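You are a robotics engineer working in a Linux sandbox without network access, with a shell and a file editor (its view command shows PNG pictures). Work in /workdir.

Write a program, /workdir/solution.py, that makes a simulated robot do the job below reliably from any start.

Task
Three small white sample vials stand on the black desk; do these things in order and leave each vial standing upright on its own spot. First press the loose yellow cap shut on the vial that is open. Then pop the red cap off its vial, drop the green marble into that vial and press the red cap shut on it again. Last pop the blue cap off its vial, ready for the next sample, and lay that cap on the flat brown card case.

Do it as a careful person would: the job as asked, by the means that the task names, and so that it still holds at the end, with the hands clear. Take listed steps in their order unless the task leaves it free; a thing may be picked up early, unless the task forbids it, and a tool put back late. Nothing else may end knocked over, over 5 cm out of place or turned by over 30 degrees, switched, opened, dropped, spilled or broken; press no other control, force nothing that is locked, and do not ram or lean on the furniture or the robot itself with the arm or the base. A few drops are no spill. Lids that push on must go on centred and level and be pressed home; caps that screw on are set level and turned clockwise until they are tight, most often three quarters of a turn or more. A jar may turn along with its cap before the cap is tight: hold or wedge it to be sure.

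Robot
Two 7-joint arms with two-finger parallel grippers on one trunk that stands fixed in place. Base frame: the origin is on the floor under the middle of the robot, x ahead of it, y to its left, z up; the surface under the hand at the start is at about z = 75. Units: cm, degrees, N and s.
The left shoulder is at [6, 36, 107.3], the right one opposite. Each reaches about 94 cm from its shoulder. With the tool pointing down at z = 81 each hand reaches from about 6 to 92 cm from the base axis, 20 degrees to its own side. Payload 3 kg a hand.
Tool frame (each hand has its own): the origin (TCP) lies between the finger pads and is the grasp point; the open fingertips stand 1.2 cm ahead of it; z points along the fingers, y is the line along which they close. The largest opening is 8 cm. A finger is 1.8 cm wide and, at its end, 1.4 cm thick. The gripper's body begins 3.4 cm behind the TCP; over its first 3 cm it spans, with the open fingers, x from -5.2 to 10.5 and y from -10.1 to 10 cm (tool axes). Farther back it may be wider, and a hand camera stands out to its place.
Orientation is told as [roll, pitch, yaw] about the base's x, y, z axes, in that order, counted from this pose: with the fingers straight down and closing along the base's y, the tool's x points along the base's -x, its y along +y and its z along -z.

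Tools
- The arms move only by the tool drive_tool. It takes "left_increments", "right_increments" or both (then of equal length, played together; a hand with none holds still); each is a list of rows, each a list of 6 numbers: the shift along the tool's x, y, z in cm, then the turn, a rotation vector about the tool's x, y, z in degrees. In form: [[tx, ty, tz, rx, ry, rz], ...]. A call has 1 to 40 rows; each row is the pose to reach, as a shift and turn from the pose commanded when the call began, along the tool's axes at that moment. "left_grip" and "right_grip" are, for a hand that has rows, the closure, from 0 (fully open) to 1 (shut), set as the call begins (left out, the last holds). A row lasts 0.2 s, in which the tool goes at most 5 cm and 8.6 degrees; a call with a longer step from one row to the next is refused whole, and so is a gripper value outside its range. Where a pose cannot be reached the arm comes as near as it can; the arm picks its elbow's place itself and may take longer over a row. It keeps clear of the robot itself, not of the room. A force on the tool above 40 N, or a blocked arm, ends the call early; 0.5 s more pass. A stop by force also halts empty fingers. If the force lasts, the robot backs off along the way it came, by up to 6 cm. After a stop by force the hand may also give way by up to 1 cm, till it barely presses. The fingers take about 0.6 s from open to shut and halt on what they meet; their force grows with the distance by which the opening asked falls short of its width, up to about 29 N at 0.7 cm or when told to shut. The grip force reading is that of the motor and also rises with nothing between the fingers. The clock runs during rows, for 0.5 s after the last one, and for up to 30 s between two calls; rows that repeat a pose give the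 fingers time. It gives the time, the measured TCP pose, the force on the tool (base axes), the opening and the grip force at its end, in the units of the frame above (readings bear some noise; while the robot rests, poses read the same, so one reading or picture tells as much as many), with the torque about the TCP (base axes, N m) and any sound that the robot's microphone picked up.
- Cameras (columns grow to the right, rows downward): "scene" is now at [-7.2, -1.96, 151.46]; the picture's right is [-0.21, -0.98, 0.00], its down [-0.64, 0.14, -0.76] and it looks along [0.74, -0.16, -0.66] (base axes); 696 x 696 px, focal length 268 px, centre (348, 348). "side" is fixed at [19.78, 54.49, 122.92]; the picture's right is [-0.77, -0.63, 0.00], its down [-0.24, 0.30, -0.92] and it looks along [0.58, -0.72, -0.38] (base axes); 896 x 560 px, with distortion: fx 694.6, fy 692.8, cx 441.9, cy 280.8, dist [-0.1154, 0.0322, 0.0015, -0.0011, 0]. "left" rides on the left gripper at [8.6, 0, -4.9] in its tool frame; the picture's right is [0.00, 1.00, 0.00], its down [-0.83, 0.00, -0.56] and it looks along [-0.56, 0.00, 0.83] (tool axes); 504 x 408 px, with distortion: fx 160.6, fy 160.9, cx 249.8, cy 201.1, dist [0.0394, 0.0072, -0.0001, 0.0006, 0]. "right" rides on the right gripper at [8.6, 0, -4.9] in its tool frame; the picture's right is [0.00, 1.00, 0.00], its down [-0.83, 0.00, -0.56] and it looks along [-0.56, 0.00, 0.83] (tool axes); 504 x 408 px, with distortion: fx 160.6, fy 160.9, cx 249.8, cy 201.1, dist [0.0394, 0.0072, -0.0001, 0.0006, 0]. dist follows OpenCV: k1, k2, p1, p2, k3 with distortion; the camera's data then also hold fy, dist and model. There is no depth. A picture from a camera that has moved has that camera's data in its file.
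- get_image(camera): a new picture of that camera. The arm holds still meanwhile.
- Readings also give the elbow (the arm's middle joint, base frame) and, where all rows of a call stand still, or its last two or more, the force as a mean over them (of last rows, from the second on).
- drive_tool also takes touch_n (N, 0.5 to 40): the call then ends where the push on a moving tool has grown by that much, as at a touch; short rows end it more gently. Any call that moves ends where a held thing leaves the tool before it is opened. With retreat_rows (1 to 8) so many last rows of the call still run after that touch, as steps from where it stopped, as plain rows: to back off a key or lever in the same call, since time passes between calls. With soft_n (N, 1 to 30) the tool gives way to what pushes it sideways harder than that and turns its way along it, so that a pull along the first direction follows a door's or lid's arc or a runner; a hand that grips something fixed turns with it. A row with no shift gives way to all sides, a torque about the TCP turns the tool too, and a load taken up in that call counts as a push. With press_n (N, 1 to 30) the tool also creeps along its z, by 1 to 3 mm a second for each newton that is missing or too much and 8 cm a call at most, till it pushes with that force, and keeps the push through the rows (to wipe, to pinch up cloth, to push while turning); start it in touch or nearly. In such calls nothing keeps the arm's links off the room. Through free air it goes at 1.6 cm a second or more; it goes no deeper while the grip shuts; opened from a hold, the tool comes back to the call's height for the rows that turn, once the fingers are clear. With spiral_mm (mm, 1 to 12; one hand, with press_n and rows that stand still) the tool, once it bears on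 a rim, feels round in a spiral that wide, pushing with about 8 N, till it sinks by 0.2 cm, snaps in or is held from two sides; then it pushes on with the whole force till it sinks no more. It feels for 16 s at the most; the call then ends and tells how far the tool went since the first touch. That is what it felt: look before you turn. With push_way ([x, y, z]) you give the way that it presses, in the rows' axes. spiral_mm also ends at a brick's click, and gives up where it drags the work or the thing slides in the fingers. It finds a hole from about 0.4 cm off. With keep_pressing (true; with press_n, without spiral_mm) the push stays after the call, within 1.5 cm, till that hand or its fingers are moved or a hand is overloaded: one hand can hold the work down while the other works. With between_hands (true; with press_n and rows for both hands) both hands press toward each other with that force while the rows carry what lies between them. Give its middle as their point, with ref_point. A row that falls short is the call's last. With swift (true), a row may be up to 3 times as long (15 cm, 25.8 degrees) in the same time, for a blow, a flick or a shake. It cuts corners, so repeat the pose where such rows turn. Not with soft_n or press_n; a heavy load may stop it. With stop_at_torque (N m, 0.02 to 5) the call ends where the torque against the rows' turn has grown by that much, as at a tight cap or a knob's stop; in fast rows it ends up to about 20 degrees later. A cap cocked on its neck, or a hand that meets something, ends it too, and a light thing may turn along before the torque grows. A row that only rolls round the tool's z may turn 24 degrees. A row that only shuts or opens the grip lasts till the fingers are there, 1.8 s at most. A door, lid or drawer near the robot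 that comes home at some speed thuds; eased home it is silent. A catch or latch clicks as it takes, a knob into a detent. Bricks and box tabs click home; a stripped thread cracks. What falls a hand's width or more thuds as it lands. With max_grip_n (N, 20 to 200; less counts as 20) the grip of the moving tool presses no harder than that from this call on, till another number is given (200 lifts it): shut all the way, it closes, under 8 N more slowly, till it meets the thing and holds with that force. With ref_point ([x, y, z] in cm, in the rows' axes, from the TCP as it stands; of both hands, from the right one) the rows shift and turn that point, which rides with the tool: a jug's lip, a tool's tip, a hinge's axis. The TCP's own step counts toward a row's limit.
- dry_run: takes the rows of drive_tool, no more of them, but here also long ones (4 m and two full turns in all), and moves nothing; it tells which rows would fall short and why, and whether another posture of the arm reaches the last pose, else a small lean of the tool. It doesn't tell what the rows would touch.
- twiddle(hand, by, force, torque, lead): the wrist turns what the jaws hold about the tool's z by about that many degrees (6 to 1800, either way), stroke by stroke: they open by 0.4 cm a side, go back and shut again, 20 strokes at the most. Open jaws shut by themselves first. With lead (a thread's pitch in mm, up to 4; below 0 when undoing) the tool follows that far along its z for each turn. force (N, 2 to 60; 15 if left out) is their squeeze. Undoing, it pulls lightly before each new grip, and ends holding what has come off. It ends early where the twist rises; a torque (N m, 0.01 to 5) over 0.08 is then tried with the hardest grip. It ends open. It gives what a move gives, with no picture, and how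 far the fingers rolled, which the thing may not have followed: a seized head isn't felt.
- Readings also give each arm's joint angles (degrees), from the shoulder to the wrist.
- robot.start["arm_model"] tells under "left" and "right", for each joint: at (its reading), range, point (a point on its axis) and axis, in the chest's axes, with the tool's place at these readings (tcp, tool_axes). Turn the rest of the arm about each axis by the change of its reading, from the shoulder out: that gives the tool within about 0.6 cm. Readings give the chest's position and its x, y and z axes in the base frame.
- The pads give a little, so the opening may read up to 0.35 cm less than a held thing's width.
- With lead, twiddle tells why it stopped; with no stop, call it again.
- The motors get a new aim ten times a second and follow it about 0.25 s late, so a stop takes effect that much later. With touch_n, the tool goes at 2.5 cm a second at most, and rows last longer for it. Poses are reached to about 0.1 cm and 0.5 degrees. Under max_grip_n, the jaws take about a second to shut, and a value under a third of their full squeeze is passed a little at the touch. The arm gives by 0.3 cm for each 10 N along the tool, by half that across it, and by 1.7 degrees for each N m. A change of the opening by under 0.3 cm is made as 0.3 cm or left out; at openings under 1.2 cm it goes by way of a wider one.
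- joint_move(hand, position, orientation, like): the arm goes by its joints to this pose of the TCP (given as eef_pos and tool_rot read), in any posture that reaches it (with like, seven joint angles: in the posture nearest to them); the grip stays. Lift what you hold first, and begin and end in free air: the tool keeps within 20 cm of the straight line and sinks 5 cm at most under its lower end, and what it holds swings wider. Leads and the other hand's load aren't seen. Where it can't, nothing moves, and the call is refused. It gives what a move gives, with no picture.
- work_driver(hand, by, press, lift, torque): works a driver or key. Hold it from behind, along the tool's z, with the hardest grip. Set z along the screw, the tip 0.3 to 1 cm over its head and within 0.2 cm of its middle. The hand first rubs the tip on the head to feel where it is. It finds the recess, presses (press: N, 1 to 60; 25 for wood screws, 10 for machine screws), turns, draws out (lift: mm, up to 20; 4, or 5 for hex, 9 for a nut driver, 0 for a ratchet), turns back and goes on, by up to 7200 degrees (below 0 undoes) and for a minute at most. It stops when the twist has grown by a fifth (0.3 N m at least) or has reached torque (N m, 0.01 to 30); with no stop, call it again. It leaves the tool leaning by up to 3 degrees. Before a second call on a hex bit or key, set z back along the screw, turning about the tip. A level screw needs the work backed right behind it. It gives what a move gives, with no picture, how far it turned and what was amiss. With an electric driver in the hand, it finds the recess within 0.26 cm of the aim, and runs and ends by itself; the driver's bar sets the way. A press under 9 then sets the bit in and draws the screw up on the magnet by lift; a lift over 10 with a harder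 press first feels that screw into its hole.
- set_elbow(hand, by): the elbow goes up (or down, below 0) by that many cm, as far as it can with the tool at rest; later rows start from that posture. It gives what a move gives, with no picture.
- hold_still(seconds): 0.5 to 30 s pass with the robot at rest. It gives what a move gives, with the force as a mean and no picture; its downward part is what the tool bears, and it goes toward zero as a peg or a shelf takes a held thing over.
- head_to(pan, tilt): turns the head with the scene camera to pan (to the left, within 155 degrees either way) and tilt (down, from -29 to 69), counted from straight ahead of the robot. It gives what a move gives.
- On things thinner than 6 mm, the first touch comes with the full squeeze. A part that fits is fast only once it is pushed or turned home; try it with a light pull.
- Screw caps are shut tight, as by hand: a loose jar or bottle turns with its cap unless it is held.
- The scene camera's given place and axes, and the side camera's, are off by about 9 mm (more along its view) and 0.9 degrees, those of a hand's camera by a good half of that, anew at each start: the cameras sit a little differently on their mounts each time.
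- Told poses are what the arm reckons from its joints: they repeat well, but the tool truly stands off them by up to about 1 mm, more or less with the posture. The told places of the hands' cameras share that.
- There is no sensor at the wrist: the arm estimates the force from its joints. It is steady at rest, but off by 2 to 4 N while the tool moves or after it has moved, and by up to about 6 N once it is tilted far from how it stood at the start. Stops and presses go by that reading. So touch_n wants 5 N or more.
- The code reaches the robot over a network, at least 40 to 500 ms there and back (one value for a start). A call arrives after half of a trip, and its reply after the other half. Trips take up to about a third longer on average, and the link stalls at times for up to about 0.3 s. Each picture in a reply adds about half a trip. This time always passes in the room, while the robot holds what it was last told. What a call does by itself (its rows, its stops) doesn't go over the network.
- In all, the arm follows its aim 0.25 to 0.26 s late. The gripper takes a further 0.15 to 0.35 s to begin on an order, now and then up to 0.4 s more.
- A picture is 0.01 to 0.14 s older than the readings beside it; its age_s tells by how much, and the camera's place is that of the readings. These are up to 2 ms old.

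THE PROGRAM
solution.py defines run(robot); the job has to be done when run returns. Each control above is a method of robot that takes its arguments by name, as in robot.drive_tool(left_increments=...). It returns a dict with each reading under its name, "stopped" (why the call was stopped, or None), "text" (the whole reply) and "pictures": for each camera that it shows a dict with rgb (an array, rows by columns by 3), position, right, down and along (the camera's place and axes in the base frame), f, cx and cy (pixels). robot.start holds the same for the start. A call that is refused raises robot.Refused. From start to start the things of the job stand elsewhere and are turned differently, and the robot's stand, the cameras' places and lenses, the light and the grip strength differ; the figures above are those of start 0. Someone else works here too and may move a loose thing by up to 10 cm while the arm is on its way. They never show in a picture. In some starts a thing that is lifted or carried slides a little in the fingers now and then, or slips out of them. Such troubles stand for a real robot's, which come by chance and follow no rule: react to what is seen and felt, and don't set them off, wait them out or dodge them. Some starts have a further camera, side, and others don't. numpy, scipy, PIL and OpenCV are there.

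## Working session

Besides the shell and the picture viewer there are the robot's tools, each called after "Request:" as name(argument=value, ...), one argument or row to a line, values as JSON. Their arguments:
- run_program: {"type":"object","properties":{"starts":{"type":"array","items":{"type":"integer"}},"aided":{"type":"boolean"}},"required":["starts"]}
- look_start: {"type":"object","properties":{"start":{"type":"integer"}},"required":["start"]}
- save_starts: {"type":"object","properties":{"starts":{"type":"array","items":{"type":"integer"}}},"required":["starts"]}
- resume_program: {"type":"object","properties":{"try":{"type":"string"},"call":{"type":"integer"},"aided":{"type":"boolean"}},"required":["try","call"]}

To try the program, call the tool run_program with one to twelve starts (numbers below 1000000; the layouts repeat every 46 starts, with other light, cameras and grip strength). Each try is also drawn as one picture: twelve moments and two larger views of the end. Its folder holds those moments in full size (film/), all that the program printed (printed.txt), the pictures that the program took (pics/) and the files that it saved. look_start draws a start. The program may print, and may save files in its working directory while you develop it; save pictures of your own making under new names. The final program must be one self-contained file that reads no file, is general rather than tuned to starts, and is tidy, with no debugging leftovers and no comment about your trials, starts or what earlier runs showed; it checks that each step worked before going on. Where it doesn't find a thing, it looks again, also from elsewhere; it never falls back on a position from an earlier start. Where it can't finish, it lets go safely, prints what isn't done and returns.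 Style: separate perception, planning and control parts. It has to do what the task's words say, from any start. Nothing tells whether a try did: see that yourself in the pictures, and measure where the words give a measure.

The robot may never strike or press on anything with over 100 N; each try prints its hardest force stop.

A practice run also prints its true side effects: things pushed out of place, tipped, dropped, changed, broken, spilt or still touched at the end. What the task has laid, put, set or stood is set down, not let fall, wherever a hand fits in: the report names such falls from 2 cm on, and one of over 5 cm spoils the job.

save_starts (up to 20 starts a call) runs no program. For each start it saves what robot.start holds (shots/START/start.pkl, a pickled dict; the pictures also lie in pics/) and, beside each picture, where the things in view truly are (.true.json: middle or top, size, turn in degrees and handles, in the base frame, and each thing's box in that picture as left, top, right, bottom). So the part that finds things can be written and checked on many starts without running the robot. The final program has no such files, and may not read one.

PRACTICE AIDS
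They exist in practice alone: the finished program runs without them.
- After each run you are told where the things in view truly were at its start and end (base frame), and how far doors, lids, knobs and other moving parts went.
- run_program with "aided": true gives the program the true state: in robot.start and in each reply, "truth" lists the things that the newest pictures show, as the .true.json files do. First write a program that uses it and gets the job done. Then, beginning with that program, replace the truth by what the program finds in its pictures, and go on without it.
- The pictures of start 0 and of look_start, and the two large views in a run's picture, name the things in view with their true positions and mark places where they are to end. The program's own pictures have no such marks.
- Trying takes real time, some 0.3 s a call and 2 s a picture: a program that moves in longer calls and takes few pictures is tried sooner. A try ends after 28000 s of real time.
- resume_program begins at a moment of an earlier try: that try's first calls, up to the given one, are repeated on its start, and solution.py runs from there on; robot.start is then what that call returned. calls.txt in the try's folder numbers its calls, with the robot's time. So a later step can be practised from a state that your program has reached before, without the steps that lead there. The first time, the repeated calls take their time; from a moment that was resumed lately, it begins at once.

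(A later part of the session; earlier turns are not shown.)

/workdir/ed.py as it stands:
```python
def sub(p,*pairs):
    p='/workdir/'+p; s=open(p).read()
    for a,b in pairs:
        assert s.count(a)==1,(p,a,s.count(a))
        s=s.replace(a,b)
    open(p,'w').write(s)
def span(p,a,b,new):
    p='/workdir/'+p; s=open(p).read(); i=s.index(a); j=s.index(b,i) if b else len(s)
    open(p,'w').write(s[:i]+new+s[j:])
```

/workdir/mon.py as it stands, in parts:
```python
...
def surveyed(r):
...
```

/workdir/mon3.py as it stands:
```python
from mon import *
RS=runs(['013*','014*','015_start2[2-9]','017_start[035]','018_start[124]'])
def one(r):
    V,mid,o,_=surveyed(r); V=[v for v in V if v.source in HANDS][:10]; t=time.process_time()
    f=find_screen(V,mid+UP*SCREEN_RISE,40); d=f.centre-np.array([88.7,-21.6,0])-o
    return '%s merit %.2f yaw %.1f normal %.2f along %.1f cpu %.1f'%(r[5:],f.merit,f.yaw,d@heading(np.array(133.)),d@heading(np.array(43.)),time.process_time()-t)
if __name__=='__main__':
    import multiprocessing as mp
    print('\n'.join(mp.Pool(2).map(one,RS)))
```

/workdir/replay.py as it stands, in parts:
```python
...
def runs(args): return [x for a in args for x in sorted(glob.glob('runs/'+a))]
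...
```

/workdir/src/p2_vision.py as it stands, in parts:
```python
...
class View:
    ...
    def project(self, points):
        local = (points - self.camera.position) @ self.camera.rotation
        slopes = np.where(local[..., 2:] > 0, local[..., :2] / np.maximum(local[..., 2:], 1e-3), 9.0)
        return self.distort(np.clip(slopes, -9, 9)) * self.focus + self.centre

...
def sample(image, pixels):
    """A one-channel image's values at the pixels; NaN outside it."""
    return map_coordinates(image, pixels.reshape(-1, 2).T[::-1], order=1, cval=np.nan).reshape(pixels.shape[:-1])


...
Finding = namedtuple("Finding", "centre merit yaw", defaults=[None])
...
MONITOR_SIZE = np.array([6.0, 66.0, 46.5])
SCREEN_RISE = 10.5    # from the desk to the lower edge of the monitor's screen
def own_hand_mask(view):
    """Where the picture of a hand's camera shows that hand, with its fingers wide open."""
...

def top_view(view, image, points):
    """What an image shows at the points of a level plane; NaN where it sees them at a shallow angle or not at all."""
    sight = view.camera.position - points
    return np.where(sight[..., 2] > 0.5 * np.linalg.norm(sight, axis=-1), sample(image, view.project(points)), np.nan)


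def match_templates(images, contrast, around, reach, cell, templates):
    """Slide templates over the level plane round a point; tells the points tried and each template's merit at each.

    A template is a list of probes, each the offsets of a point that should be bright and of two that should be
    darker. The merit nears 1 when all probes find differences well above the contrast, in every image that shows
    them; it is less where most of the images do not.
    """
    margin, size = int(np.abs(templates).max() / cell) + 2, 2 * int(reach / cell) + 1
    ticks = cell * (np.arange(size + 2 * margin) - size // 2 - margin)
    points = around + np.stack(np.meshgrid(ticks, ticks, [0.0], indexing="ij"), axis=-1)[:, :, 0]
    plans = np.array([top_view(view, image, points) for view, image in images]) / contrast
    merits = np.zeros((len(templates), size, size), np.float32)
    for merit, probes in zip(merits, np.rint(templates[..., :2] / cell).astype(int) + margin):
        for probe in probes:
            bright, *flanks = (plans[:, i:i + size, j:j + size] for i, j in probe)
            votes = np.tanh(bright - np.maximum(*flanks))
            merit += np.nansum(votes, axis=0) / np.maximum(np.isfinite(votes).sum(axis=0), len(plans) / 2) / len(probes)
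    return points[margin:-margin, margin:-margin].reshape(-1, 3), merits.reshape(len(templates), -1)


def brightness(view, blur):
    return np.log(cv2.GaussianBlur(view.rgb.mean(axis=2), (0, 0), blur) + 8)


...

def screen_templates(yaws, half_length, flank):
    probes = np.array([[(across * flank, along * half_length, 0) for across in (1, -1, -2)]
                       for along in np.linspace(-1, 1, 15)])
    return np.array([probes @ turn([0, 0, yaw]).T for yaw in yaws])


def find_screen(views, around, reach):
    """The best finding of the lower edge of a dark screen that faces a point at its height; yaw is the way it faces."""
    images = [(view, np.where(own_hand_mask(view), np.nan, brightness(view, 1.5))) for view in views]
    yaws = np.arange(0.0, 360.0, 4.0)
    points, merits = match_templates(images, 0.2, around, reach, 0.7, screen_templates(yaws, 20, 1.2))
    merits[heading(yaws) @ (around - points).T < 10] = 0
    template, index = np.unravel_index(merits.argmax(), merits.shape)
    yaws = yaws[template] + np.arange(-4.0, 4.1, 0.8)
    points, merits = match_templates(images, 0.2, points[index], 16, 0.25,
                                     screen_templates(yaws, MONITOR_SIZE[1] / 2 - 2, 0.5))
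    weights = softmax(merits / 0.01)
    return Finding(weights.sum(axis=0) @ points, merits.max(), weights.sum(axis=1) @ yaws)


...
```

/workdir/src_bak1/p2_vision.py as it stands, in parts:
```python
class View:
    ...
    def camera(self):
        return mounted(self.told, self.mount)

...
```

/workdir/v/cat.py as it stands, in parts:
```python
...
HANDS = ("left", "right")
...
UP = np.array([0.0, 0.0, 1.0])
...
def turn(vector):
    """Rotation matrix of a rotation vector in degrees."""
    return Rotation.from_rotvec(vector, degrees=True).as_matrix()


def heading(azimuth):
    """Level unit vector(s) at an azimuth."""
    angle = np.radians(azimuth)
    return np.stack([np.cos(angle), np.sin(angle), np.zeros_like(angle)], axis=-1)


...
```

```bash
cd /workdir && python mon.py '013_start6' && cat replay.py && ls runs | tail -40
```

```text
"""replay.py runglob.. : recorded looks through Eyes, against truth"""
import sys,time,os
os.environ['OMP_NUM_THREADS']='1'; os.environ['OPENBLAS_NUM_THREADS']='1'
src=''.join(open('/workdir/src/'+f).read() for f in ('p0_head.py','p1_body.py','p2_vision.py','p2_scene.py','p2_percept.py','p3_plan.py'))
exec(compile(src,'cat.py','exec')); open('/workdir/v/cat.py','w').write(src)
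from dat import *
cv2.setNumThreads(1); np.set_printoptions(suppress=True,precision=2,linewidth=200)
class R: pass
def runs(args): return [x for a in args for x in sorted(glob.glob('runs/'+a))]
def steps(r,upto=999):
    """yields (i, record, eyes) just before each look is digested; the caller digests"""
    L=looks(r); rob=R(); rob.start=pickle.load(open(r+'/start.pkl','rb')) if glob.glob(r+'/start.pkl') else start(startnum(r)); e=Eyes(); sc=e.scene
    e.glance(rob.start['pictures']); prev={}
    for i,d in enumerate(L[:upto]):
        if d.get('mapped',i>=8) and not sc.homes: e.map_card(); e.map_tall_things(); sc.homes=dict(sc.places)
        h=d['hand']
        for c in COLOURS:
            if c in d['shut'] and c not in sc.shut: sc.seat_cap(c); sc.loads[h]=None
            if c not in d['shut'] and c in sc.shut: sc.shut.remove(c)
        if d['load'] and not sc.loads[h]:
            ld=Load(*d['load']); sc.loads[h]=ld; sc.forget(ld.name)
        if not d['load']:
            for k in HANDS:
                if sc.loads[k]: sc.last_places[sc.loads[k].name]=lastload; sc.loads[k]=None
        else: lastload=d['pose'][0]+d['pose'][1]@d['load'][1]
        if 'inspect' in d.get('where',''):
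            for n in prev:
                if n not in d['before']: sc.forget(n)
        prev=d.get('est',{})
        yield i,d,e
def upto(r,k):
    for i,d,e in steps(r):
        if i==k: return d,e
        e.digest(d['hand'],Pose(*d['pose']),d['picture'])
def replay(r,verbose=False):
    t0=time.process_time(); true={}; errs={}; log=[]; was=None; surveyed=False
    for i,d,e in steps(r,60):
        sc=e.scene; h=d['hand']; pose=Pose(*d['pose']); true.update(d['got']); msg=''
        if sc.homes and not surveyed:
            surveyed=True; bad={n:np.linalg.norm(sc.places[n]-true[n]) if n in sc.places else 99 for n in true}
            msg+=''.join(' SURVEY %s %.2f'%(n,v) for n,v in bad.items() if v>(.6 if n=='card' else .35))
        seen=e.digest(h,pose,d['picture']); w=d.get('where','')
        cands=[n for n in true if not(sc.loads[h] and sc.loads[h].name==n) and not('vial' in n and n.split()[0] in sc.shut)]
        tg=min(cands,key=lambda n:np.linalg.norm((true[n]-pose.position)*LEVEL)) if 'approach' in w or 'let_go' in w else None
        if 'let_go' in w and was: tg=was[0]
        if 'carry/drift' in w: tg='card' if 'set_down' in w else 'red vial' if d['load'][0]=='marble' else d['load'][0].split()[0]+' vial'
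        if tg:
            if tg in seen:
                er=np.linalg.norm(sc.places[tg]-true[tg]); errs.setdefault(tg.split()[-1],[]).append(er)
                if er>(.22 if tg!='card' else .6): msg+=f' target {tg} err {(sc.places[tg]-true[tg]).round(2)}'
            else: msg+=f' MISSED {tg} ({w.split("/spied")[0]})'
        if sc.loads[h] and sc.loads[h].name in d['got']:
            v=pose.position+pose.rotation@sc.loads[h].centre-d['got'][sc.loads[h].name]; errs.setdefault('load',[]).append(np.linalg.norm(v[:2]))
            if np.linalg.norm(v[:2])>.22: msg+=f' load err {v.round(2)}'
        for n in seen:
            if n in d['got'] and sc.homes and np.linalg.norm(sc.places[n]-true[n])>(.6 if n!='card' else 1): msg+=f' OFF {n} {(sc.places[n]-true[n]).round(1)}'
            if n in HUES and n in sc.yaws: msg+=f' EDGE {n} {sc.yaws[n]}'
        was=d['load']
        if verbose: msg+=' '+str(sorted(seen))
        if msg: log.append(f'  {i}{h[0]}{msg}')
    return '\n'.join([r[5:]+' cpu %.0f '%(time.process_time()-t0)+' '.join('%s %.2f/%.2f'%(k,np.mean(v),np.max(v)) for k,v in errs.items())]+log[:12])
if __name__=='__main__':
    import multiprocessing as mp
    for s in mp.Pool(2).imap(replay,runs(sys.argv[1:])): print(s,flush=True)
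015_start18
015_start20
015_start22
015_start23
015_start24
015_start25
015_start26
015_start27
015_start28
015_start29
016_start0
016_start1
016_start11
016_start13
016_start17
016_start2
016_start25
016_start27
016_start3
016_start4
016_start5
017_start0
017_start11
017_start13
017_start17
017_start25
017_start27
017_start3
017_start5
018_start1
018_start10
018_start12
018_start14
018_start15
018_start16
018_start2
018_start4
018_start6
018_start8
018_start9
```

View /workdir/v/a.png

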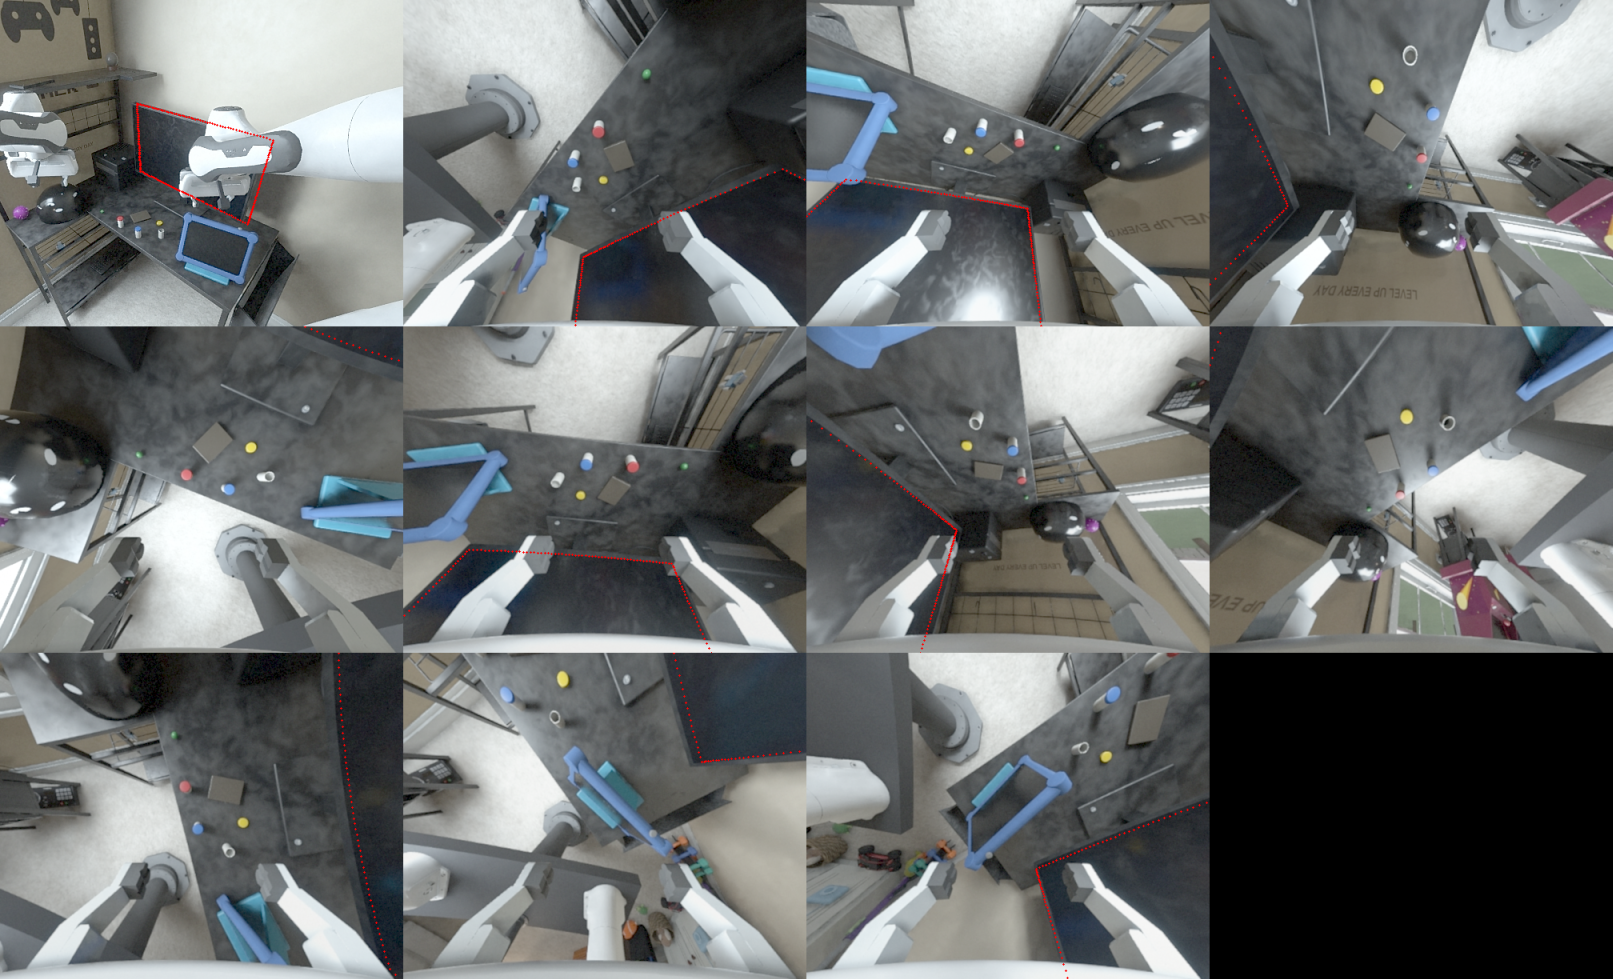

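```bash
cd /workdir && cat > mon4.py <<'E'
from mon import *
RS=runs(['013*','014*','015_start2[2-9]','017_start[035]','018_start[124]'])
def tpl(yaws,half,fl,n=15):
    probes=np.array([[(a,along*half,0) for a in fl] for along in np.linspace(-1,1,n)])
    return np.array([probes@turn([0,0,y]).T for y in yaws])
VAR={'a':(1.5,.2,.7,20,(1.2,-1.2,-2.4),4.),'b':(1.5,.2,.7,20,(1.2,-1.2,-1.2),4.),'c':(1.5,.1,.7,28,(1.2,-1.2,-1.2),3.),'d':(1.5,.1,.5,28,(.8,-.8,-.8),2.),'e':(1.5,.2,.5,28,(1,-1,-1),2.),'f':(1.5,.1,.7,28,(1.4,-1.4,-2.8),3.)}
def one(r):
    V,mid,o,_=surveyed(r); V=[v for v in V if v.source in HANDS][:10]; out=[]
    for k,(bl,con,cell,half,fl,st) in VAR.items():
        t=time.process_time(); around=mid+UP*SCREEN_RISE
        images=[(v,np.where(own_hand_mask(v),np.nan,brightness(v,bl))) for v in V]
        yaws=np.arange(0,360,st); P,M=match_templates(images,con,around,40,cell,tpl(yaws,half,fl))
        M[heading(yaws)@(around-P).T<10]=0
        d=(P-np.array([88.7,-21.6,0])-o)@heading(np.array(133.)); true=(np.abs(yaws-133)<10)[:,None]&(np.abs(d-2.7)<4)
        fa=np.where(true,0,M); i,j=np.unravel_index(fa.argmax(),fa.shape)
        out.append((M[true].max(),fa.max(),yaws[i],time.process_time()-t))
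    return out
if __name__=='__main__':
    import multiprocessing as mp
    X=np.array(mp.Pool(2).map(one,RS))
    for j,k in enumerate(VAR): print(k,VAR[k],'true',np.percentile(X[:,j,0],[0,10,50]),'false',np.percentile(X[:,j,1],[50,90,100]),'margin',np.sort(X[:,j,0]-X[:,j,1])[:5],X[:,j,2][np.argsort(X[:,j,0]-X[:,j,1])[:5]],X[:,j,3].mean())
E
time python mon4.py
```

```text
a (1.5, 0.2, 0.7, 20, (1.2, -1.2, -2.4), 4.0) true [0.27 0.49 0.66] false [0.51 0.59 0.61] margin [-0.18 -0.12 -0.06 -0.05  0.01] [212. 216. 216. 216. 216.] 0.551775637666666
b (1.5, 0.2, 0.7, 20, (1.2, -1.2, -1.2), 4.0) true [0.31 0.55 0.74] false [0.58 0.63 0.65] margin [-0.22 -0.1   0.01  0.01  0.02] [216. 216. 216. 216. 216.] 0.5465177073000002
c (1.5, 0.1, 0.7, 28, (1.2, -1.2, -1.2), 3.0) true [0.3  0.47 0.63] false [0.58 0.61 0.63] margin [-0.26 -0.15 -0.14 -0.09 -0.06] [213. 213. 201. 216. 201.] 0.7112482402000008
d (1.5, 0.1, 0.5, 28, (0.8, -0.8, -0.8), 2.0) true [0.29 0.48 0.66] false [0.52 0.58 0.59] margin [-0.21 -0.14 -0.03 -0.03 -0.02] [216. 214. 214. 214. 200.] 1.914615460200001
e (1.5, 0.2, 0.5, 28, (1, -1, -1), 2.0) true [0.27 0.47 0.64] false [0.48 0.51 0.53] margin [-0.19 -0.08 -0.01  0.01  0.02] [210. 214. 200. 210. 216.] 1.920225473633334
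f (1.5, 0.1, 0.7, 28, (1.4, -1.4, -2.8), 3.0) true [0.26 0.41 0.53] false [0.53 0.6  0.62] margin [-0.25 -0.22 -0.2  -0.13 -0.11] [216. 213. 216. 213. 216.] 0.7121934443666658
real	1m43.903s
user	3m9.472s
sys	0m2.152s
```

```bash
cd /workdir && cat > mon5.py <<'E'
from mon4 import *
def one(r):
    V,mid,o,_=surveyed(r); V=[v for v in V if v.source in HANDS][:10]
    c=np.array([88.7,-21.6,85.5])+o+2.7*heading(np.array(133.)); T=tpl([133.],28,(1.,-1.))[0]+c
    s=''
    for v in V:
        x=top_view(v,np.where(own_hand_mask(v),np.nan,brightness(v,1.5)),T); d=np.tanh((x[:,0]-x[:,1])/.2)
        s+=' %2d:%5.2f'%(np.isfinite(d).sum(),np.nansum(d)/max(1,np.isfinite(d).sum()))
    return '%-12s'%r[5:]+s
if __name__=='__main__':
    import multiprocessing as mp
    print('\n'.join(mp.Pool(2).map(one,RS)))
E
python mon5.py
```

```text
013_start6    0: 0.00  7: 1.00  1: 1.00  0: 0.00  6: 0.99  4: 0.99  0: 0.00  4: 1.00  3: 1.00 12: 0.99
013_start7    0: 0.00  9: 0.99  0: 0.00  0: 0.00  7: 0.99  9: 0.99  0: 0.00  4: 0.98  8: 0.40 11: 0.99
013_start8    0: 0.00 11: 0.99  5: 0.79  0: 0.00  7: 0.85  8: 0.94  4: 0.74  6: 0.94  3: 0.95 11: 0.98
013_start9    0: 0.00 13: 0.96  3: 0.84  0: 0.00  7: 0.69  5: 0.90  0: 0.00  5: 0.69  5: 0.95 12: 0.96
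014_start10   0: 0.00  7: 0.99  6: 0.71  0: 0.00  7: 0.80 10: 0.98  2: 0.88  6: 0.97  8: 0.92 13: 0.98
014_start11   0: 0.00  4: 0.99  0: 0.00  0: 0.00  4: 0.99  0: 0.00  0: 0.00  3: 0.98  3: 1.00 13: 0.98
014_start12   0: 0.00  2: 0.99  4: 1.00  0: 0.00  7: 0.99  9: 0.99  4: 0.97  6: 0.99  7: 0.40 10: 0.99
014_start13   0: 0.00 10: 0.99  6: 0.94  0: 0.00  7: 0.99 10: 0.99  3: 0.91  5: 0.97  7: 0.92 11: 0.99
014_start14   0: 0.00  7: 1.00  5: 0.99  0: 0.00  5: 1.00  5: 0.99  0: 0.00  5: 1.00  1: 1.00 13: 0.99
014_start15   0: 0.00  8: 0.99  0: 0.00  0: 0.00  7: 0.99  6: 0.98  0: 0.00  5: 0.97  1: 1.00 14: 0.98
014_start16   0: 0.00  9: 0.99  3: 0.99  0: 0.00  6: 0.99  6: 0.99  1: 0.99  5: 0.99  7: 0.53 12: 0.99
014_start17   0: 0.00  8: 1.00  5: 0.99  0: 0.00  7: 0.99  8: 0.99  0: 0.00  5: 0.99  2: 1.00 12: 0.99
014_start18   0: 0.00  3: 0.88  4: 0.96  0: 0.00  8: 0.99 10: 0.99  6: 0.88  7: 0.99  8: 0.83 12: 0.99
014_start19   0: 0.00  0: 0.00  0: 0.00  0: 0.00  8: 1.00 10: 1.00  6: 0.94  7: 0.99  8: 0.95 13: 1.00
014_start20   0: 0.00  1: 0.91  0: 0.00  0: 0.00  3: 0.77  0: 0.00  0: 0.00  3: 0.88  0: 0.00 12: 0.87
014_start21   0: 0.00 11: 1.00  4: 0.99  0: 0.00  7: 1.00  5: 0.99  0: 0.00  5: 0.99  5: 0.99 12: 0.99
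015_start22   0: 0.00  7: 0.98  6: 0.95  0: 0.00  7: 0.95 11: 0.99  6: 0.95  6: 0.95  7: 0.90 14: 0.99
015_start23   0: 0.00 11: 0.99  0: 0.00  0: 0.00  3: 1.00  2: 1.00  0: 0.00  3: 0.99  0: 0.00 13: 0.99
015_start24   0: 0.00  6: 0.75  1: 0.73  0: 0.00  7: 0.65  6: 0.90  0: 0.00  6: 0.70  7: 0.91 12: 0.82
015_start25   0: 0.00 12: 0.99  5: 0.93  0: 0.00  7: 0.99  4: 0.97  0: 0.00  3: 0.95  1: 1.00 11: 0.98
015_start26   0: 0.00  6: 0.98  0: 0.00  0: 0.00  7: 0.66  8: 0.97  0: 0.00  4: 0.99  3: 0.99 13: 0.96
015_start27   0: 0.00 11: 0.93  0: 0.00  0: 0.00  6: 0.95  4: 0.99  0: 0.00  4: 0.97  0: 0.00 11: 0.81
015_start28   0: 0.00  8: 0.95  0: 0.00  0: 0.00  5: 0.69  5: 0.98  0: 0.00  5: 0.98  5: 0.89 13: 0.91
015_start29   0: 0.00  9: 0.99  0: 0.00  0: 0.00  8: 1.00  7: 0.99  0: 0.00  5: 1.00  7: 0.50 11: 0.99
017_start0    0: 0.00  8: 0.99  3: 1.00  0: 0.00  5: 0.99  6: 0.99  0: 0.00  6: 0.99  7: 0.60 13: 0.99
017_start3    0: 0.00 11: 0.99  6: 0.98  0: 0.00  9: 0.99 11: 1.00  7: 0.97  5: 0.97  7: 0.69 11: 1.00
017_start5    0: 0.00  9: 0.70  0: 0.00  0: 0.00  4: 0.44  3: 0.97  0: 0.00  3: 0.83  0: 0.00 14: 0.84
018_start1    0: 0.00  7: 0.98  0: 0.00  0: 0.00  7: 0.94  2: 0.80  0: 0.00  4: 0.89  4: 1.00 12: 0.89
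018_start2    0: 0.00  8: 0.97  0: 0.00  0: 0.00  8: 0.98  4: 0.96  0: 0.00  3: 0.99  2: 1.00 13: 0.98
018_start4    0: 0.00 10: 0.99  0: 0.00  0: 0.00  3: 0.99  1: 0.94  0: 0.00  4: 0.99  0: 0.00 13: 0.98
```

```bash
cd /workdir && cat > mon6.py <<'E'
from mon4 import *
def mt(images, contrast, around, reach, cell, templates, wit, steep, pen):
    margin, size = int(np.abs(templates).max() / cell) + 2, 2 * int(reach / cell) + 1
    ticks = cell * (np.arange(size + 2 * margin) - size // 2 - margin)
    points = around + np.stack(np.meshgrid(ticks, ticks, [0.0], indexing="ij"), axis=-1)[:, :, 0]
    def tv(view,image):
        sight = view.camera.position - points
        return np.where(sight[..., 2] > steep * np.linalg.norm(sight, axis=-1), sample(image, view.project(points)), np.nan)
    plans = np.array([tv(view, image) for view, image in images]) / contrast
    merits = np.zeros((len(templates), size, size), np.float32)
    for merit, probes in zip(merits, np.rint(templates[..., :2] / cell).astype(int) + margin):
        for probe in probes:
            bright, *flanks = (plans[:, i:i + size, j:j + size] for i, j in probe)
            votes = np.tanh(bright - np.maximum(*flanks))
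            merit += np.nansum(votes, axis=0) / np.maximum(np.isfinite(votes).sum(axis=0), wit) / len(probes)
    return points[margin:-margin, margin:-margin].reshape(-1, 3), merits.reshape(len(templates), -1)
VAR={'a':(.2,.7,24,(1.2,-1.2,-1.2),3.,2,.5,0),'b':(.2,.7,24,(1.2,-1.2,-1.2),3.,2,.25,0),'c':(.2,.7,24,(1.2,-1.2,-1.2),3.,5,.25,0),'d':(.2,.7,28,(1.2,-1.2,-1.2),3.,3,.25,0),'e':(.2,.7,28,(1.2,-1.2,-1.2),3.,3,.0,0),'f':(.2,.7,28,(1.2,-1.2,-1.2),3.,5,.0,0)}
def one(r):
    V,mid,o,_=surveyed(r); V=[v for v in V if v.source in HANDS][:8]; out=[]
    for k,(con,cell,half,fl,st,*a) in VAR.items():
        t=time.process_time(); around=mid+UP*SCREEN_RISE
        images=[(v,np.where(own_hand_mask(v),np.nan,brightness(v,1.5))) for v in V]
        yaws=np.arange(0,360,st); P,M=mt(images,con,around,40,cell,tpl(yaws,half,fl),*a)
        M[heading(yaws)@(around-P).T<10]=0
        d=(P-np.array([88.7,-21.6,0])-o)@heading(np.array(133.)); true=(np.abs(yaws-133)<10)[:,None]&(np.abs(d-2.7)<4)
        fa=np.where(true,0,M); i,j=np.unravel_index(fa.argmax(),fa.shape)
        out.append((M[true].max(),fa.max(),yaws[i],time.process_time()-t))
    return out
if __name__=='__main__':
    import multiprocessing as mp
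    X=np.array(mp.Pool(2).map(one,RS))
    for j,k in enumerate(VAR): print(k,VAR[k],'true',np.percentile(X[:,j,0],[0,10,50]),'false',np.percentile(X[:,j,1],[50,90,100]),'margin',np.sort(X[:,j,0]-X[:,j,1])[:5],X[:,j,2][np.argsort(X[:,j,0]-X[:,j,1])[:5]],X[:,j,3].mean())
E
time python mon6.py
```

```text
a (0.2, 0.7, 24, (1.2, -1.2, -1.2), 3.0, 2, 0.5, 0) true [0.39 0.63 0.82] false [0.59 0.65 0.69] margin [-0.18 -0.05  0.09  0.1   0.1 ] [237. 225. 228. 225. 228.] 0.5410430045000004
b (0.2, 0.7, 24, (1.2, -1.2, -1.2), 3.0, 2, 0.25, 0) true [0.74 0.85 0.95] false [0.56 0.59 0.62] margin [0.16 0.24 0.24 0.29 0.3 ] [156. 144. 129. 156. 129.] 0.5555811439333337
c (0.2, 0.7, 24, (1.2, -1.2, -1.2), 3.0, 5, 0.25, 0) true [0.62 0.78 0.89] false [0.48 0.54 0.59] margin [0.17 0.27 0.29 0.29 0.31] [156. 123. 150. 192. 123.] 0.5565407887666673
d (0.2, 0.7, 28, (1.2, -1.2, -1.2), 3.0, 3, 0.25, 0) true [0.71 0.82 0.94] false [0.53 0.56 0.56] margin [0.19 0.25 0.31 0.31 0.32] [144. 144. 153. 129. 123.] 0.5585880895000003
e (0.2, 0.7, 28, (1.2, -1.2, -1.2), 3.0, 3, 0.0, 0) true [0.71 0.82 0.94] false [0.52 0.56 0.56] margin [0.18 0.25 0.28 0.29 0.31] [129. 144. 129. 129. 153.] 0.5550128372333337
f (0.2, 0.7, 28, (1.2, -1.2, -1.2), 3.0, 5, 0.0, 0) true [0.62 0.74 0.87] false [0.46 0.5  0.56] margin [0.22 0.23 0.29 0.3  0.3 ] [144. 123. 180. 144. 201.] 0.5506707586999998
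real	0m54.053s
user	1m39.950s
sys	0m0.510s
```

```bash
cd /workdir && python - <<'E'
from ed import *
sub('src/p2_vision.py',
('''def top_view(view, image, points):
    """What an image shows at the points of a level plane; NaN where it sees them at a shallow angle or not at all."""
    sight = view.camera.position - points
    return np.where(sight[..., 2] > 0.5 * np.linalg.norm(sight, axis=-1), sample(image, view.project(points)), np.nan)


def match_templates(images, contrast, around, reach, cell, templates):''',
'''def top_view(view, image, points, slant):
    """What an image shows at the points of a level plane; NaN where it sees them at less than the slant, or not."""
    sight = view.camera.position - points
    steep = sight[..., 2] > np.sin(np.radians(slant)) * np.linalg.norm(sight, axis=-1)
    return np.where(steep, sample(image, view.project(points)), np.nan)


def match_templates(images, contrast, around, reach, cell, templates, slant=30.0):'''),
('top_view(view, image, points) for view','top_view(view, image, points, slant) for view'),
('''def screen_templates(yaws, half_length, flank):
    probes = np.array([[(across * flank, along * half_length, 0) for across in (1, -1, -2)]
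                       for along in np.linspace(-1, 1, 15)])''',
'''def screen_templates(yaws, half_length, flank):
    probes = np.array([[(across * flank, along * half_length, 0) for across in (1, -1)]
                       for along in np.linspace(-1, 1, 15)])'''),
('votes = np.tanh(bright - np.maximum(*flanks))','votes = np.tanh(bright - np.max(flanks, axis=0))'),
('''    A template is a list of probes, each the offsets of a point that should be bright and of two that should be
    darker.''','''    A template is a list of probes, each the offsets of a point that should be bright and of others that should be
    darker.'''),
('''    yaws = np.arange(0.0, 360.0, 4.0)
    points, merits = match_templates(images, 0.2, around, reach, 0.7, screen_templates(yaws, 20, 1.2))
    merits[heading(yaws) @ (around - points).T < 10] = 0
    template, index = np.unravel_index(merits.argmax(), merits.shape)
    yaws = yaws[template] + np.arange(-4.0, 4.1, 0.8)
    points, merits = match_templates(images, 0.2, points[index], 16, 0.25,
                                     screen_templates(yaws, MONITOR_SIZE[1] / 2 - 2, 0.5))
    weights = softmax(merits / 0.01)
    return Finding(weights.sum(axis=0) @ points, merits.max(), weights.sum(axis=1) @ yaws)''',
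'''    yaws, half_length = np.arange(0.0, 360.0, 3.0), MONITOR_SIZE[1] / 2
    points, merits = match_templates(images, 0.2, around, reach, 0.7, screen_templates(yaws, half_length - 5, 1.2), 15)
    merits[heading(yaws) @ (around - points).T < 10] = 0
    template, index = np.unravel_index(merits.argmax(), merits.shape)
    yaws = yaws[template] + np.arange(-3.0, 3.1, 0.6)
    points, sharpness = match_templates(images, 0.2, points[index], 14, 0.25,
                                        screen_templates(yaws, half_length - 2, 0.5), 15)
    weights = softmax(sharpness / 0.01)
    return Finding(weights.sum(axis=0) @ points, merits.max(), weights.sum(axis=1) @ yaws)'''))
E
sed -i 's/in HANDS\]\[:10\]/in HANDS][:8]/' mon3.py; python mon3.py; sed -n 1,200p mock.py
```

```text
013_start6 merit 0.94 yaw 133.0 normal 2.59 along -0.6 cpu 0.7
013_start7 merit 0.93 yaw 132.3 normal 2.63 along 0.1 cpu 0.7
013_start8 merit 0.90 yaw 133.1 normal 2.90 along -1.7 cpu 0.7
013_start9 merit 0.85 yaw 132.9 normal 2.73 along -0.6 cpu 0.6
014_start10 merit 0.87 yaw 133.1 normal 2.78 along -1.1 cpu 0.7
014_start11 merit 0.91 yaw 132.7 normal 2.69 along -0.1 cpu 0.6
014_start12 merit 0.93 yaw 132.9 normal 2.59 along -1.2 cpu 0.7
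014_start13 merit 0.93 yaw 132.4 normal 2.57 along 0.4 cpu 0.6
014_start14 merit 0.93 yaw 133.0 normal 2.70 along -0.6 cpu 0.6
014_start15 merit 0.95 yaw 133.2 normal 2.63 along -0.7 cpu 0.6
014_start16 merit 0.95 yaw 133.0 normal 2.56 along -1.3 cpu 0.7
014_start17 merit 0.96 yaw 133.1 normal 2.70 along -1.0 cpu 0.7
014_start18 merit 0.92 yaw 133.0 normal 2.69 along -0.1 cpu 0.6
014_start19 merit 0.92 yaw 133.2 normal 2.76 along -0.6 cpu 0.6
014_start20 merit 0.72 yaw 132.9 normal 2.77 along 1.6 cpu 0.6
014_start21 merit 0.94 yaw 133.1 normal 2.63 along -1.1 cpu 0.6
015_start22 merit 0.94 yaw 133.0 normal 2.75 along -0.1 cpu 0.6
015_start23 merit 0.95 yaw 133.0 normal 2.77 along -0.9 cpu 0.6
015_start24 merit 0.76 yaw 133.2 normal 2.86 along -0.8 cpu 0.6
015_start25 merit 0.88 yaw 133.3 normal 2.70 along -1.3 cpu 0.7
015_start26 merit 0.87 yaw 133.1 normal 2.73 along -0.3 cpu 0.7
015_start27 merit 0.83 yaw 133.1 normal 2.76 along -2.1 cpu 0.7
015_start28 merit 0.83 yaw 133.3 normal 2.57 along -1.7 cpu 0.6
015_start29 merit 0.94 yaw 133.0 normal 2.63 along -0.5 cpu 0.7
017_start0 merit 0.94 yaw 133.0 normal 2.70 along -0.6 cpu 0.7
017_start3 merit 0.96 yaw 132.8 normal 2.70 along -0.4 cpu 0.6
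017_start5 merit 0.68 yaw 133.3 normal 2.66 along -1.8 cpu 0.6
018_start1 merit 0.82 yaw 133.0 normal 2.73 along -1.6 cpu 0.7
018_start2 merit 0.90 yaw 133.1 normal 2.65 along -0.2 cpu 0.7
018_start4 merit 0.87 yaw 132.9 normal 2.84 along -1.1 cpu 0.7
"""offline mock robot: python mock.py module start... ; checks clearances against true furniture"""
import sys, pickle, importlib, numpy as np, os, time
from scipy.spatial.transform import Rotation as Rot
from tab import things
import srch
S=importlib.import_module(sys.argv[1])
class Refused(Exception): pass
class Mock:
    Refused=Refused
    def __init__(s,n,rng=None):
        st=pickle.load(open(f'/workdir/shots/{n}/start.pkl','rb')); T=things(n)
        tab=[t for t in T if t['name']=='tablet'][0]; s.tab=tab; off=np.array(tab['centre'][:2])-[50.1,-26.8]; o=np.r_[off,0]
        s.big,s.desk=srch.env(off)
        s.p={'red vial':np.array([75,9.9,77])+o,'blue vial':np.array([67.5,1.8,77])+o,'yellow vial':np.array([66.5,-8.5,77])+o,'yellow cap':np.array([75,-8.5,75.45])+o}
        for c in('red','blue'): s.p[c+' cap']=s.p[c+' vial']+[0,0,2.45]
        s.p['marble']=np.array([t for t in T if t['name']=='marble'][0]['centre']); card=[t for t in T if t['name']=='card case'][0]; s.card=np.array(card['centre']); s.yaw=card['yaw']
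        if rng is not None:
            u=np.array([.7071,.7071,0]); v=np.array([.7071,-.7071,0])
            def spot(r,z):
                while True:
                    p=np.array([rng.uniform(62,92),rng.uniform(-20,22),z]); q=p-o
                    if not(41.2+r+2<q@v<64 and q@u<78-r): continue
                    if min(np.hypot(p[0]-6,p[1]-y) for y in(36,-36))>89: continue
                    if min(np.linalg.norm((p-c)[:2]) for c in s.p.values())>r+2.5 and np.linalg.norm((p-tab['centre'])[:2])>19+r: return p
            s.p.pop('marble'); s.card=spot(5.5,75.6); s.yaw=rng.uniform(-180,180)
            while True:
                m=spot(1,75.8)
                if np.linalg.norm(m-s.card)>7.5: break
            s.p['marble']=m
        s.arms={h:S.Arm(st,h) for h in S.HANDS}; s.q={h:np.array(st[h+'_joint angles']) for h in S.HANDS}
        s.cmd={h:s.arms[h].pose(s.q[h]) for h in S.HANDS}; s.act=dict(s.cmd); s.w={h:8. for h in S.HANDS}; s.held={h:None for h in S.HANDS}
        s.shut={'red','blue'}; s.t=0; s.F={h:0 for h in S.HANDS}; s.sound=''; s.worst={}; s.notes=[]
        s.start=dict(st,**s.reply()); s.start['pictures']=dict(truth=s.truth()); s.shell=S.box_edges(S.hand_boxes(4.),1.2); s.palm=S.box_edges(S.PALM,1.2)
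    def truth(s):
        return [dict(name='marble' if n=='marble' else 'sample vial' if 'vial' in n else 'sample vial lid',centre=list(p)) for n,p in s.p.items()]+[dict(name='card case',centre=list(s.card),yaw=s.yaw),s.tab]
    def reply(s):
        r=dict(stopped=None,text=s.sound,t=round(s.t,1)); s.sound=''
        for h in S.HANDS:
            r.update({h+'_eef_pos':s.act[h].position.round(2).tolist(),h+'_tool_rot':Rot.from_matrix(s.act[h].rotation@S.TOOL_DOWN).as_euler('xyz',degrees=True).tolist(),h+'_width':s.w[h],h+'_ft_force':[0,0,round(s.F[h],1)],h+'_grip_force':0,h+'_joint angles':s.q[h].tolist()})
        return r
    def check(s,h,Q):
        import inspect
        a=s.arms[h]; P=a.forward(Q)[0]; L=a.links(Q); H=s.shell@P.rotation.transpose(0,2,1)+P.position[:,None]
        where=[f.function for f in inspect.stack() if f.function in('survey','close_vial','open_vial','drop_marble','lay_on_card','park','recover','set_down','go','inspect','find')]
        for n,B in(('tablet',s.big[:2]),('helmet',s.big[2:3]),('monitor',s.big[3:])):
            f=(lambda X:np.linalg.norm(X-B[0][0]+[0,0,5.4],axis=-1)-12.2) if n=='helmet' else (lambda X:srch.sdf(B,X))
            g=min(f(H).min(),(f(L)-a.LINK_RADII).min())
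            if g<s.worst.get(n,[99])[0]: s.worst[n]=(round(float(g),1),h[0],'/'.join(where[::-1]),round(s.t,1))
    def exact(s,h,pose,q):
        a=s.arms[h]; tool,pts,ax=a.forward(q); e=np.r_[pose.position-tool.position[0],20*Rot.from_matrix(pose.rotation@tool.rotation[0].T).as_rotvec()]
        J=np.hstack([np.cross(ax[0],tool.position[0]-pts[0]),20*ax[0]]).T
        return np.clip(q+np.degrees(J.T@np.linalg.solve(J@J.T+.3*np.eye(6),e)),a.low,a.high),[np.linalg.norm(e)]
    def carry(s,h):
        if s.held[h]: n,c=s.held[h]; s.p[n]=s.act[h].position+s.act[h].rotation@c
    def joint_move(s,hand,position,orientation,like):
        pose=S.Pose(np.array(position),Rot.from_euler('xyz',orientation,degrees=True).as_matrix()@S.TOOL_DOWN)
        q=np.array(like)[None]
        for _ in range(4): q,miss=s.exact(hand,pose,q)
        if miss[0]>0.3: raise Refused(f'unreachable {miss}')
        s.check(hand,np.linspace(s.q[hand],q[0],8)); s.t+=1+np.abs(q[0]-s.q[hand]).max()/40; s.q[hand]=q[0]; s.cmd[hand]=s.act[hand]=pose; s.carry(hand); return s.reply()
    def drive_tool(s,**k):
        for h in S.HANDS:
            if h+'_increments' not in k: continue
            rows=np.array(k[h+'_increments']); assert len(rows)<=40; c=s.cmd[h]; c0=c.rotation; s.t+=.5+.2*len(rows); Q=[]
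            for r in rows:
                pose=S.Pose(c.position+c.rotation@r[:3],c.rotation@S.turn(r[3:]))
                q,miss=s.arms[h].refine(S.Pose(pose.position[None],pose.rotation[None]),s.q[h][None],4); s.q[h]=q[0]; Q.append(q[0])
            if miss[0]>0.2: s.notes.append(f'miss {miss[0]:.1f}')
            s.check(h,np.array(Q)); s.cmd[h]=s.act[h]=pose; s.F[h]=0
            if h+'_grip' in k:
                w=8*(1-k[h+'_grip']); s.w[h]=w
                if w<0.1:
                    n=min(s.p,key=lambda n:np.linalg.norm(s.p[n]-pose.position+[0,0,.9]))
                    if np.linalg.norm(s.p[n]-pose.position)<1.5: s.w[h]=2*S.shape_of(n).radius-.15; s.held[h]=(n,(s.p[n]-pose.position)@pose.rotation) if 'vial' not in n else None
                elif s.held[h]:
                    n=s.held[h][0]; s.held[h]=None
                    if n=='marble' and np.linalg.norm((s.p[n]-s.p['red vial'])[:2])<.4: s.p[n]=s.p['red vial']-[0,0,.8]
            if s.held[h] and 'cap' in s.held[h][0]:
                n,c=s.held[h]; col=n.split()[0]; d=pose.position+pose.rotation@c-s.p[col+' vial']-[0,0,2.45]
                if np.linalg.norm(d[:2])<.4 and (d[2]<0 or col in s.shut):
                    s.F[h]=-20*d[2]; s.act[h]=S.shifted(pose,[0,0,-d[2]])
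                    if col in s.shut and d[2]>.8: s.shut.remove(col); s.sound='heard: pop'; s.F[h]=0; s.act[h]=pose
                    elif col not in s.shut and d[2]<-.9: s.shut.add(col); s.sound='heard: snap'
            if s.held[h] and 'cap' in s.held[h][0]:
                c=s.act[h].position+s.act[h].rotation@s.held[h][1]; on=all(np.abs((c-s.card)@S.turn([0,0,s.yaw]))[:2]<[3.3,4.5]); lean=S.lean_of(pose.rotation)
                low=min(c[2]-.45,pose.position[2]-S.tip_drop(lean))-75-1.2*on
                if low<0: s.act[h]=S.shifted(pose,[0,0,-low])
            s.carry(h)
        return s.reply()
    def get_image(s,camera): s.t+=.2; return dict(text='',stopped=None,pictures={camera:dict(truth=s.truth())})
if __name__=='__main__':
    os.makedirs(f'/tmp/mock{os.getpid()}',exist_ok=True)
    for a in sys.argv[2:]:
        n=int(a); os.chdir('/workdir'); m=Mock(n%30,np.random.default_rng(n) if n>=100 else None); os.chdir(f'/tmp/mock{os.getpid()}')
        print('---',n,'marble',m.p['marble'].round(1),'card',m.card.round(1))
        S.run(m); print('   ',m.worst,m.notes,flush=True)
```

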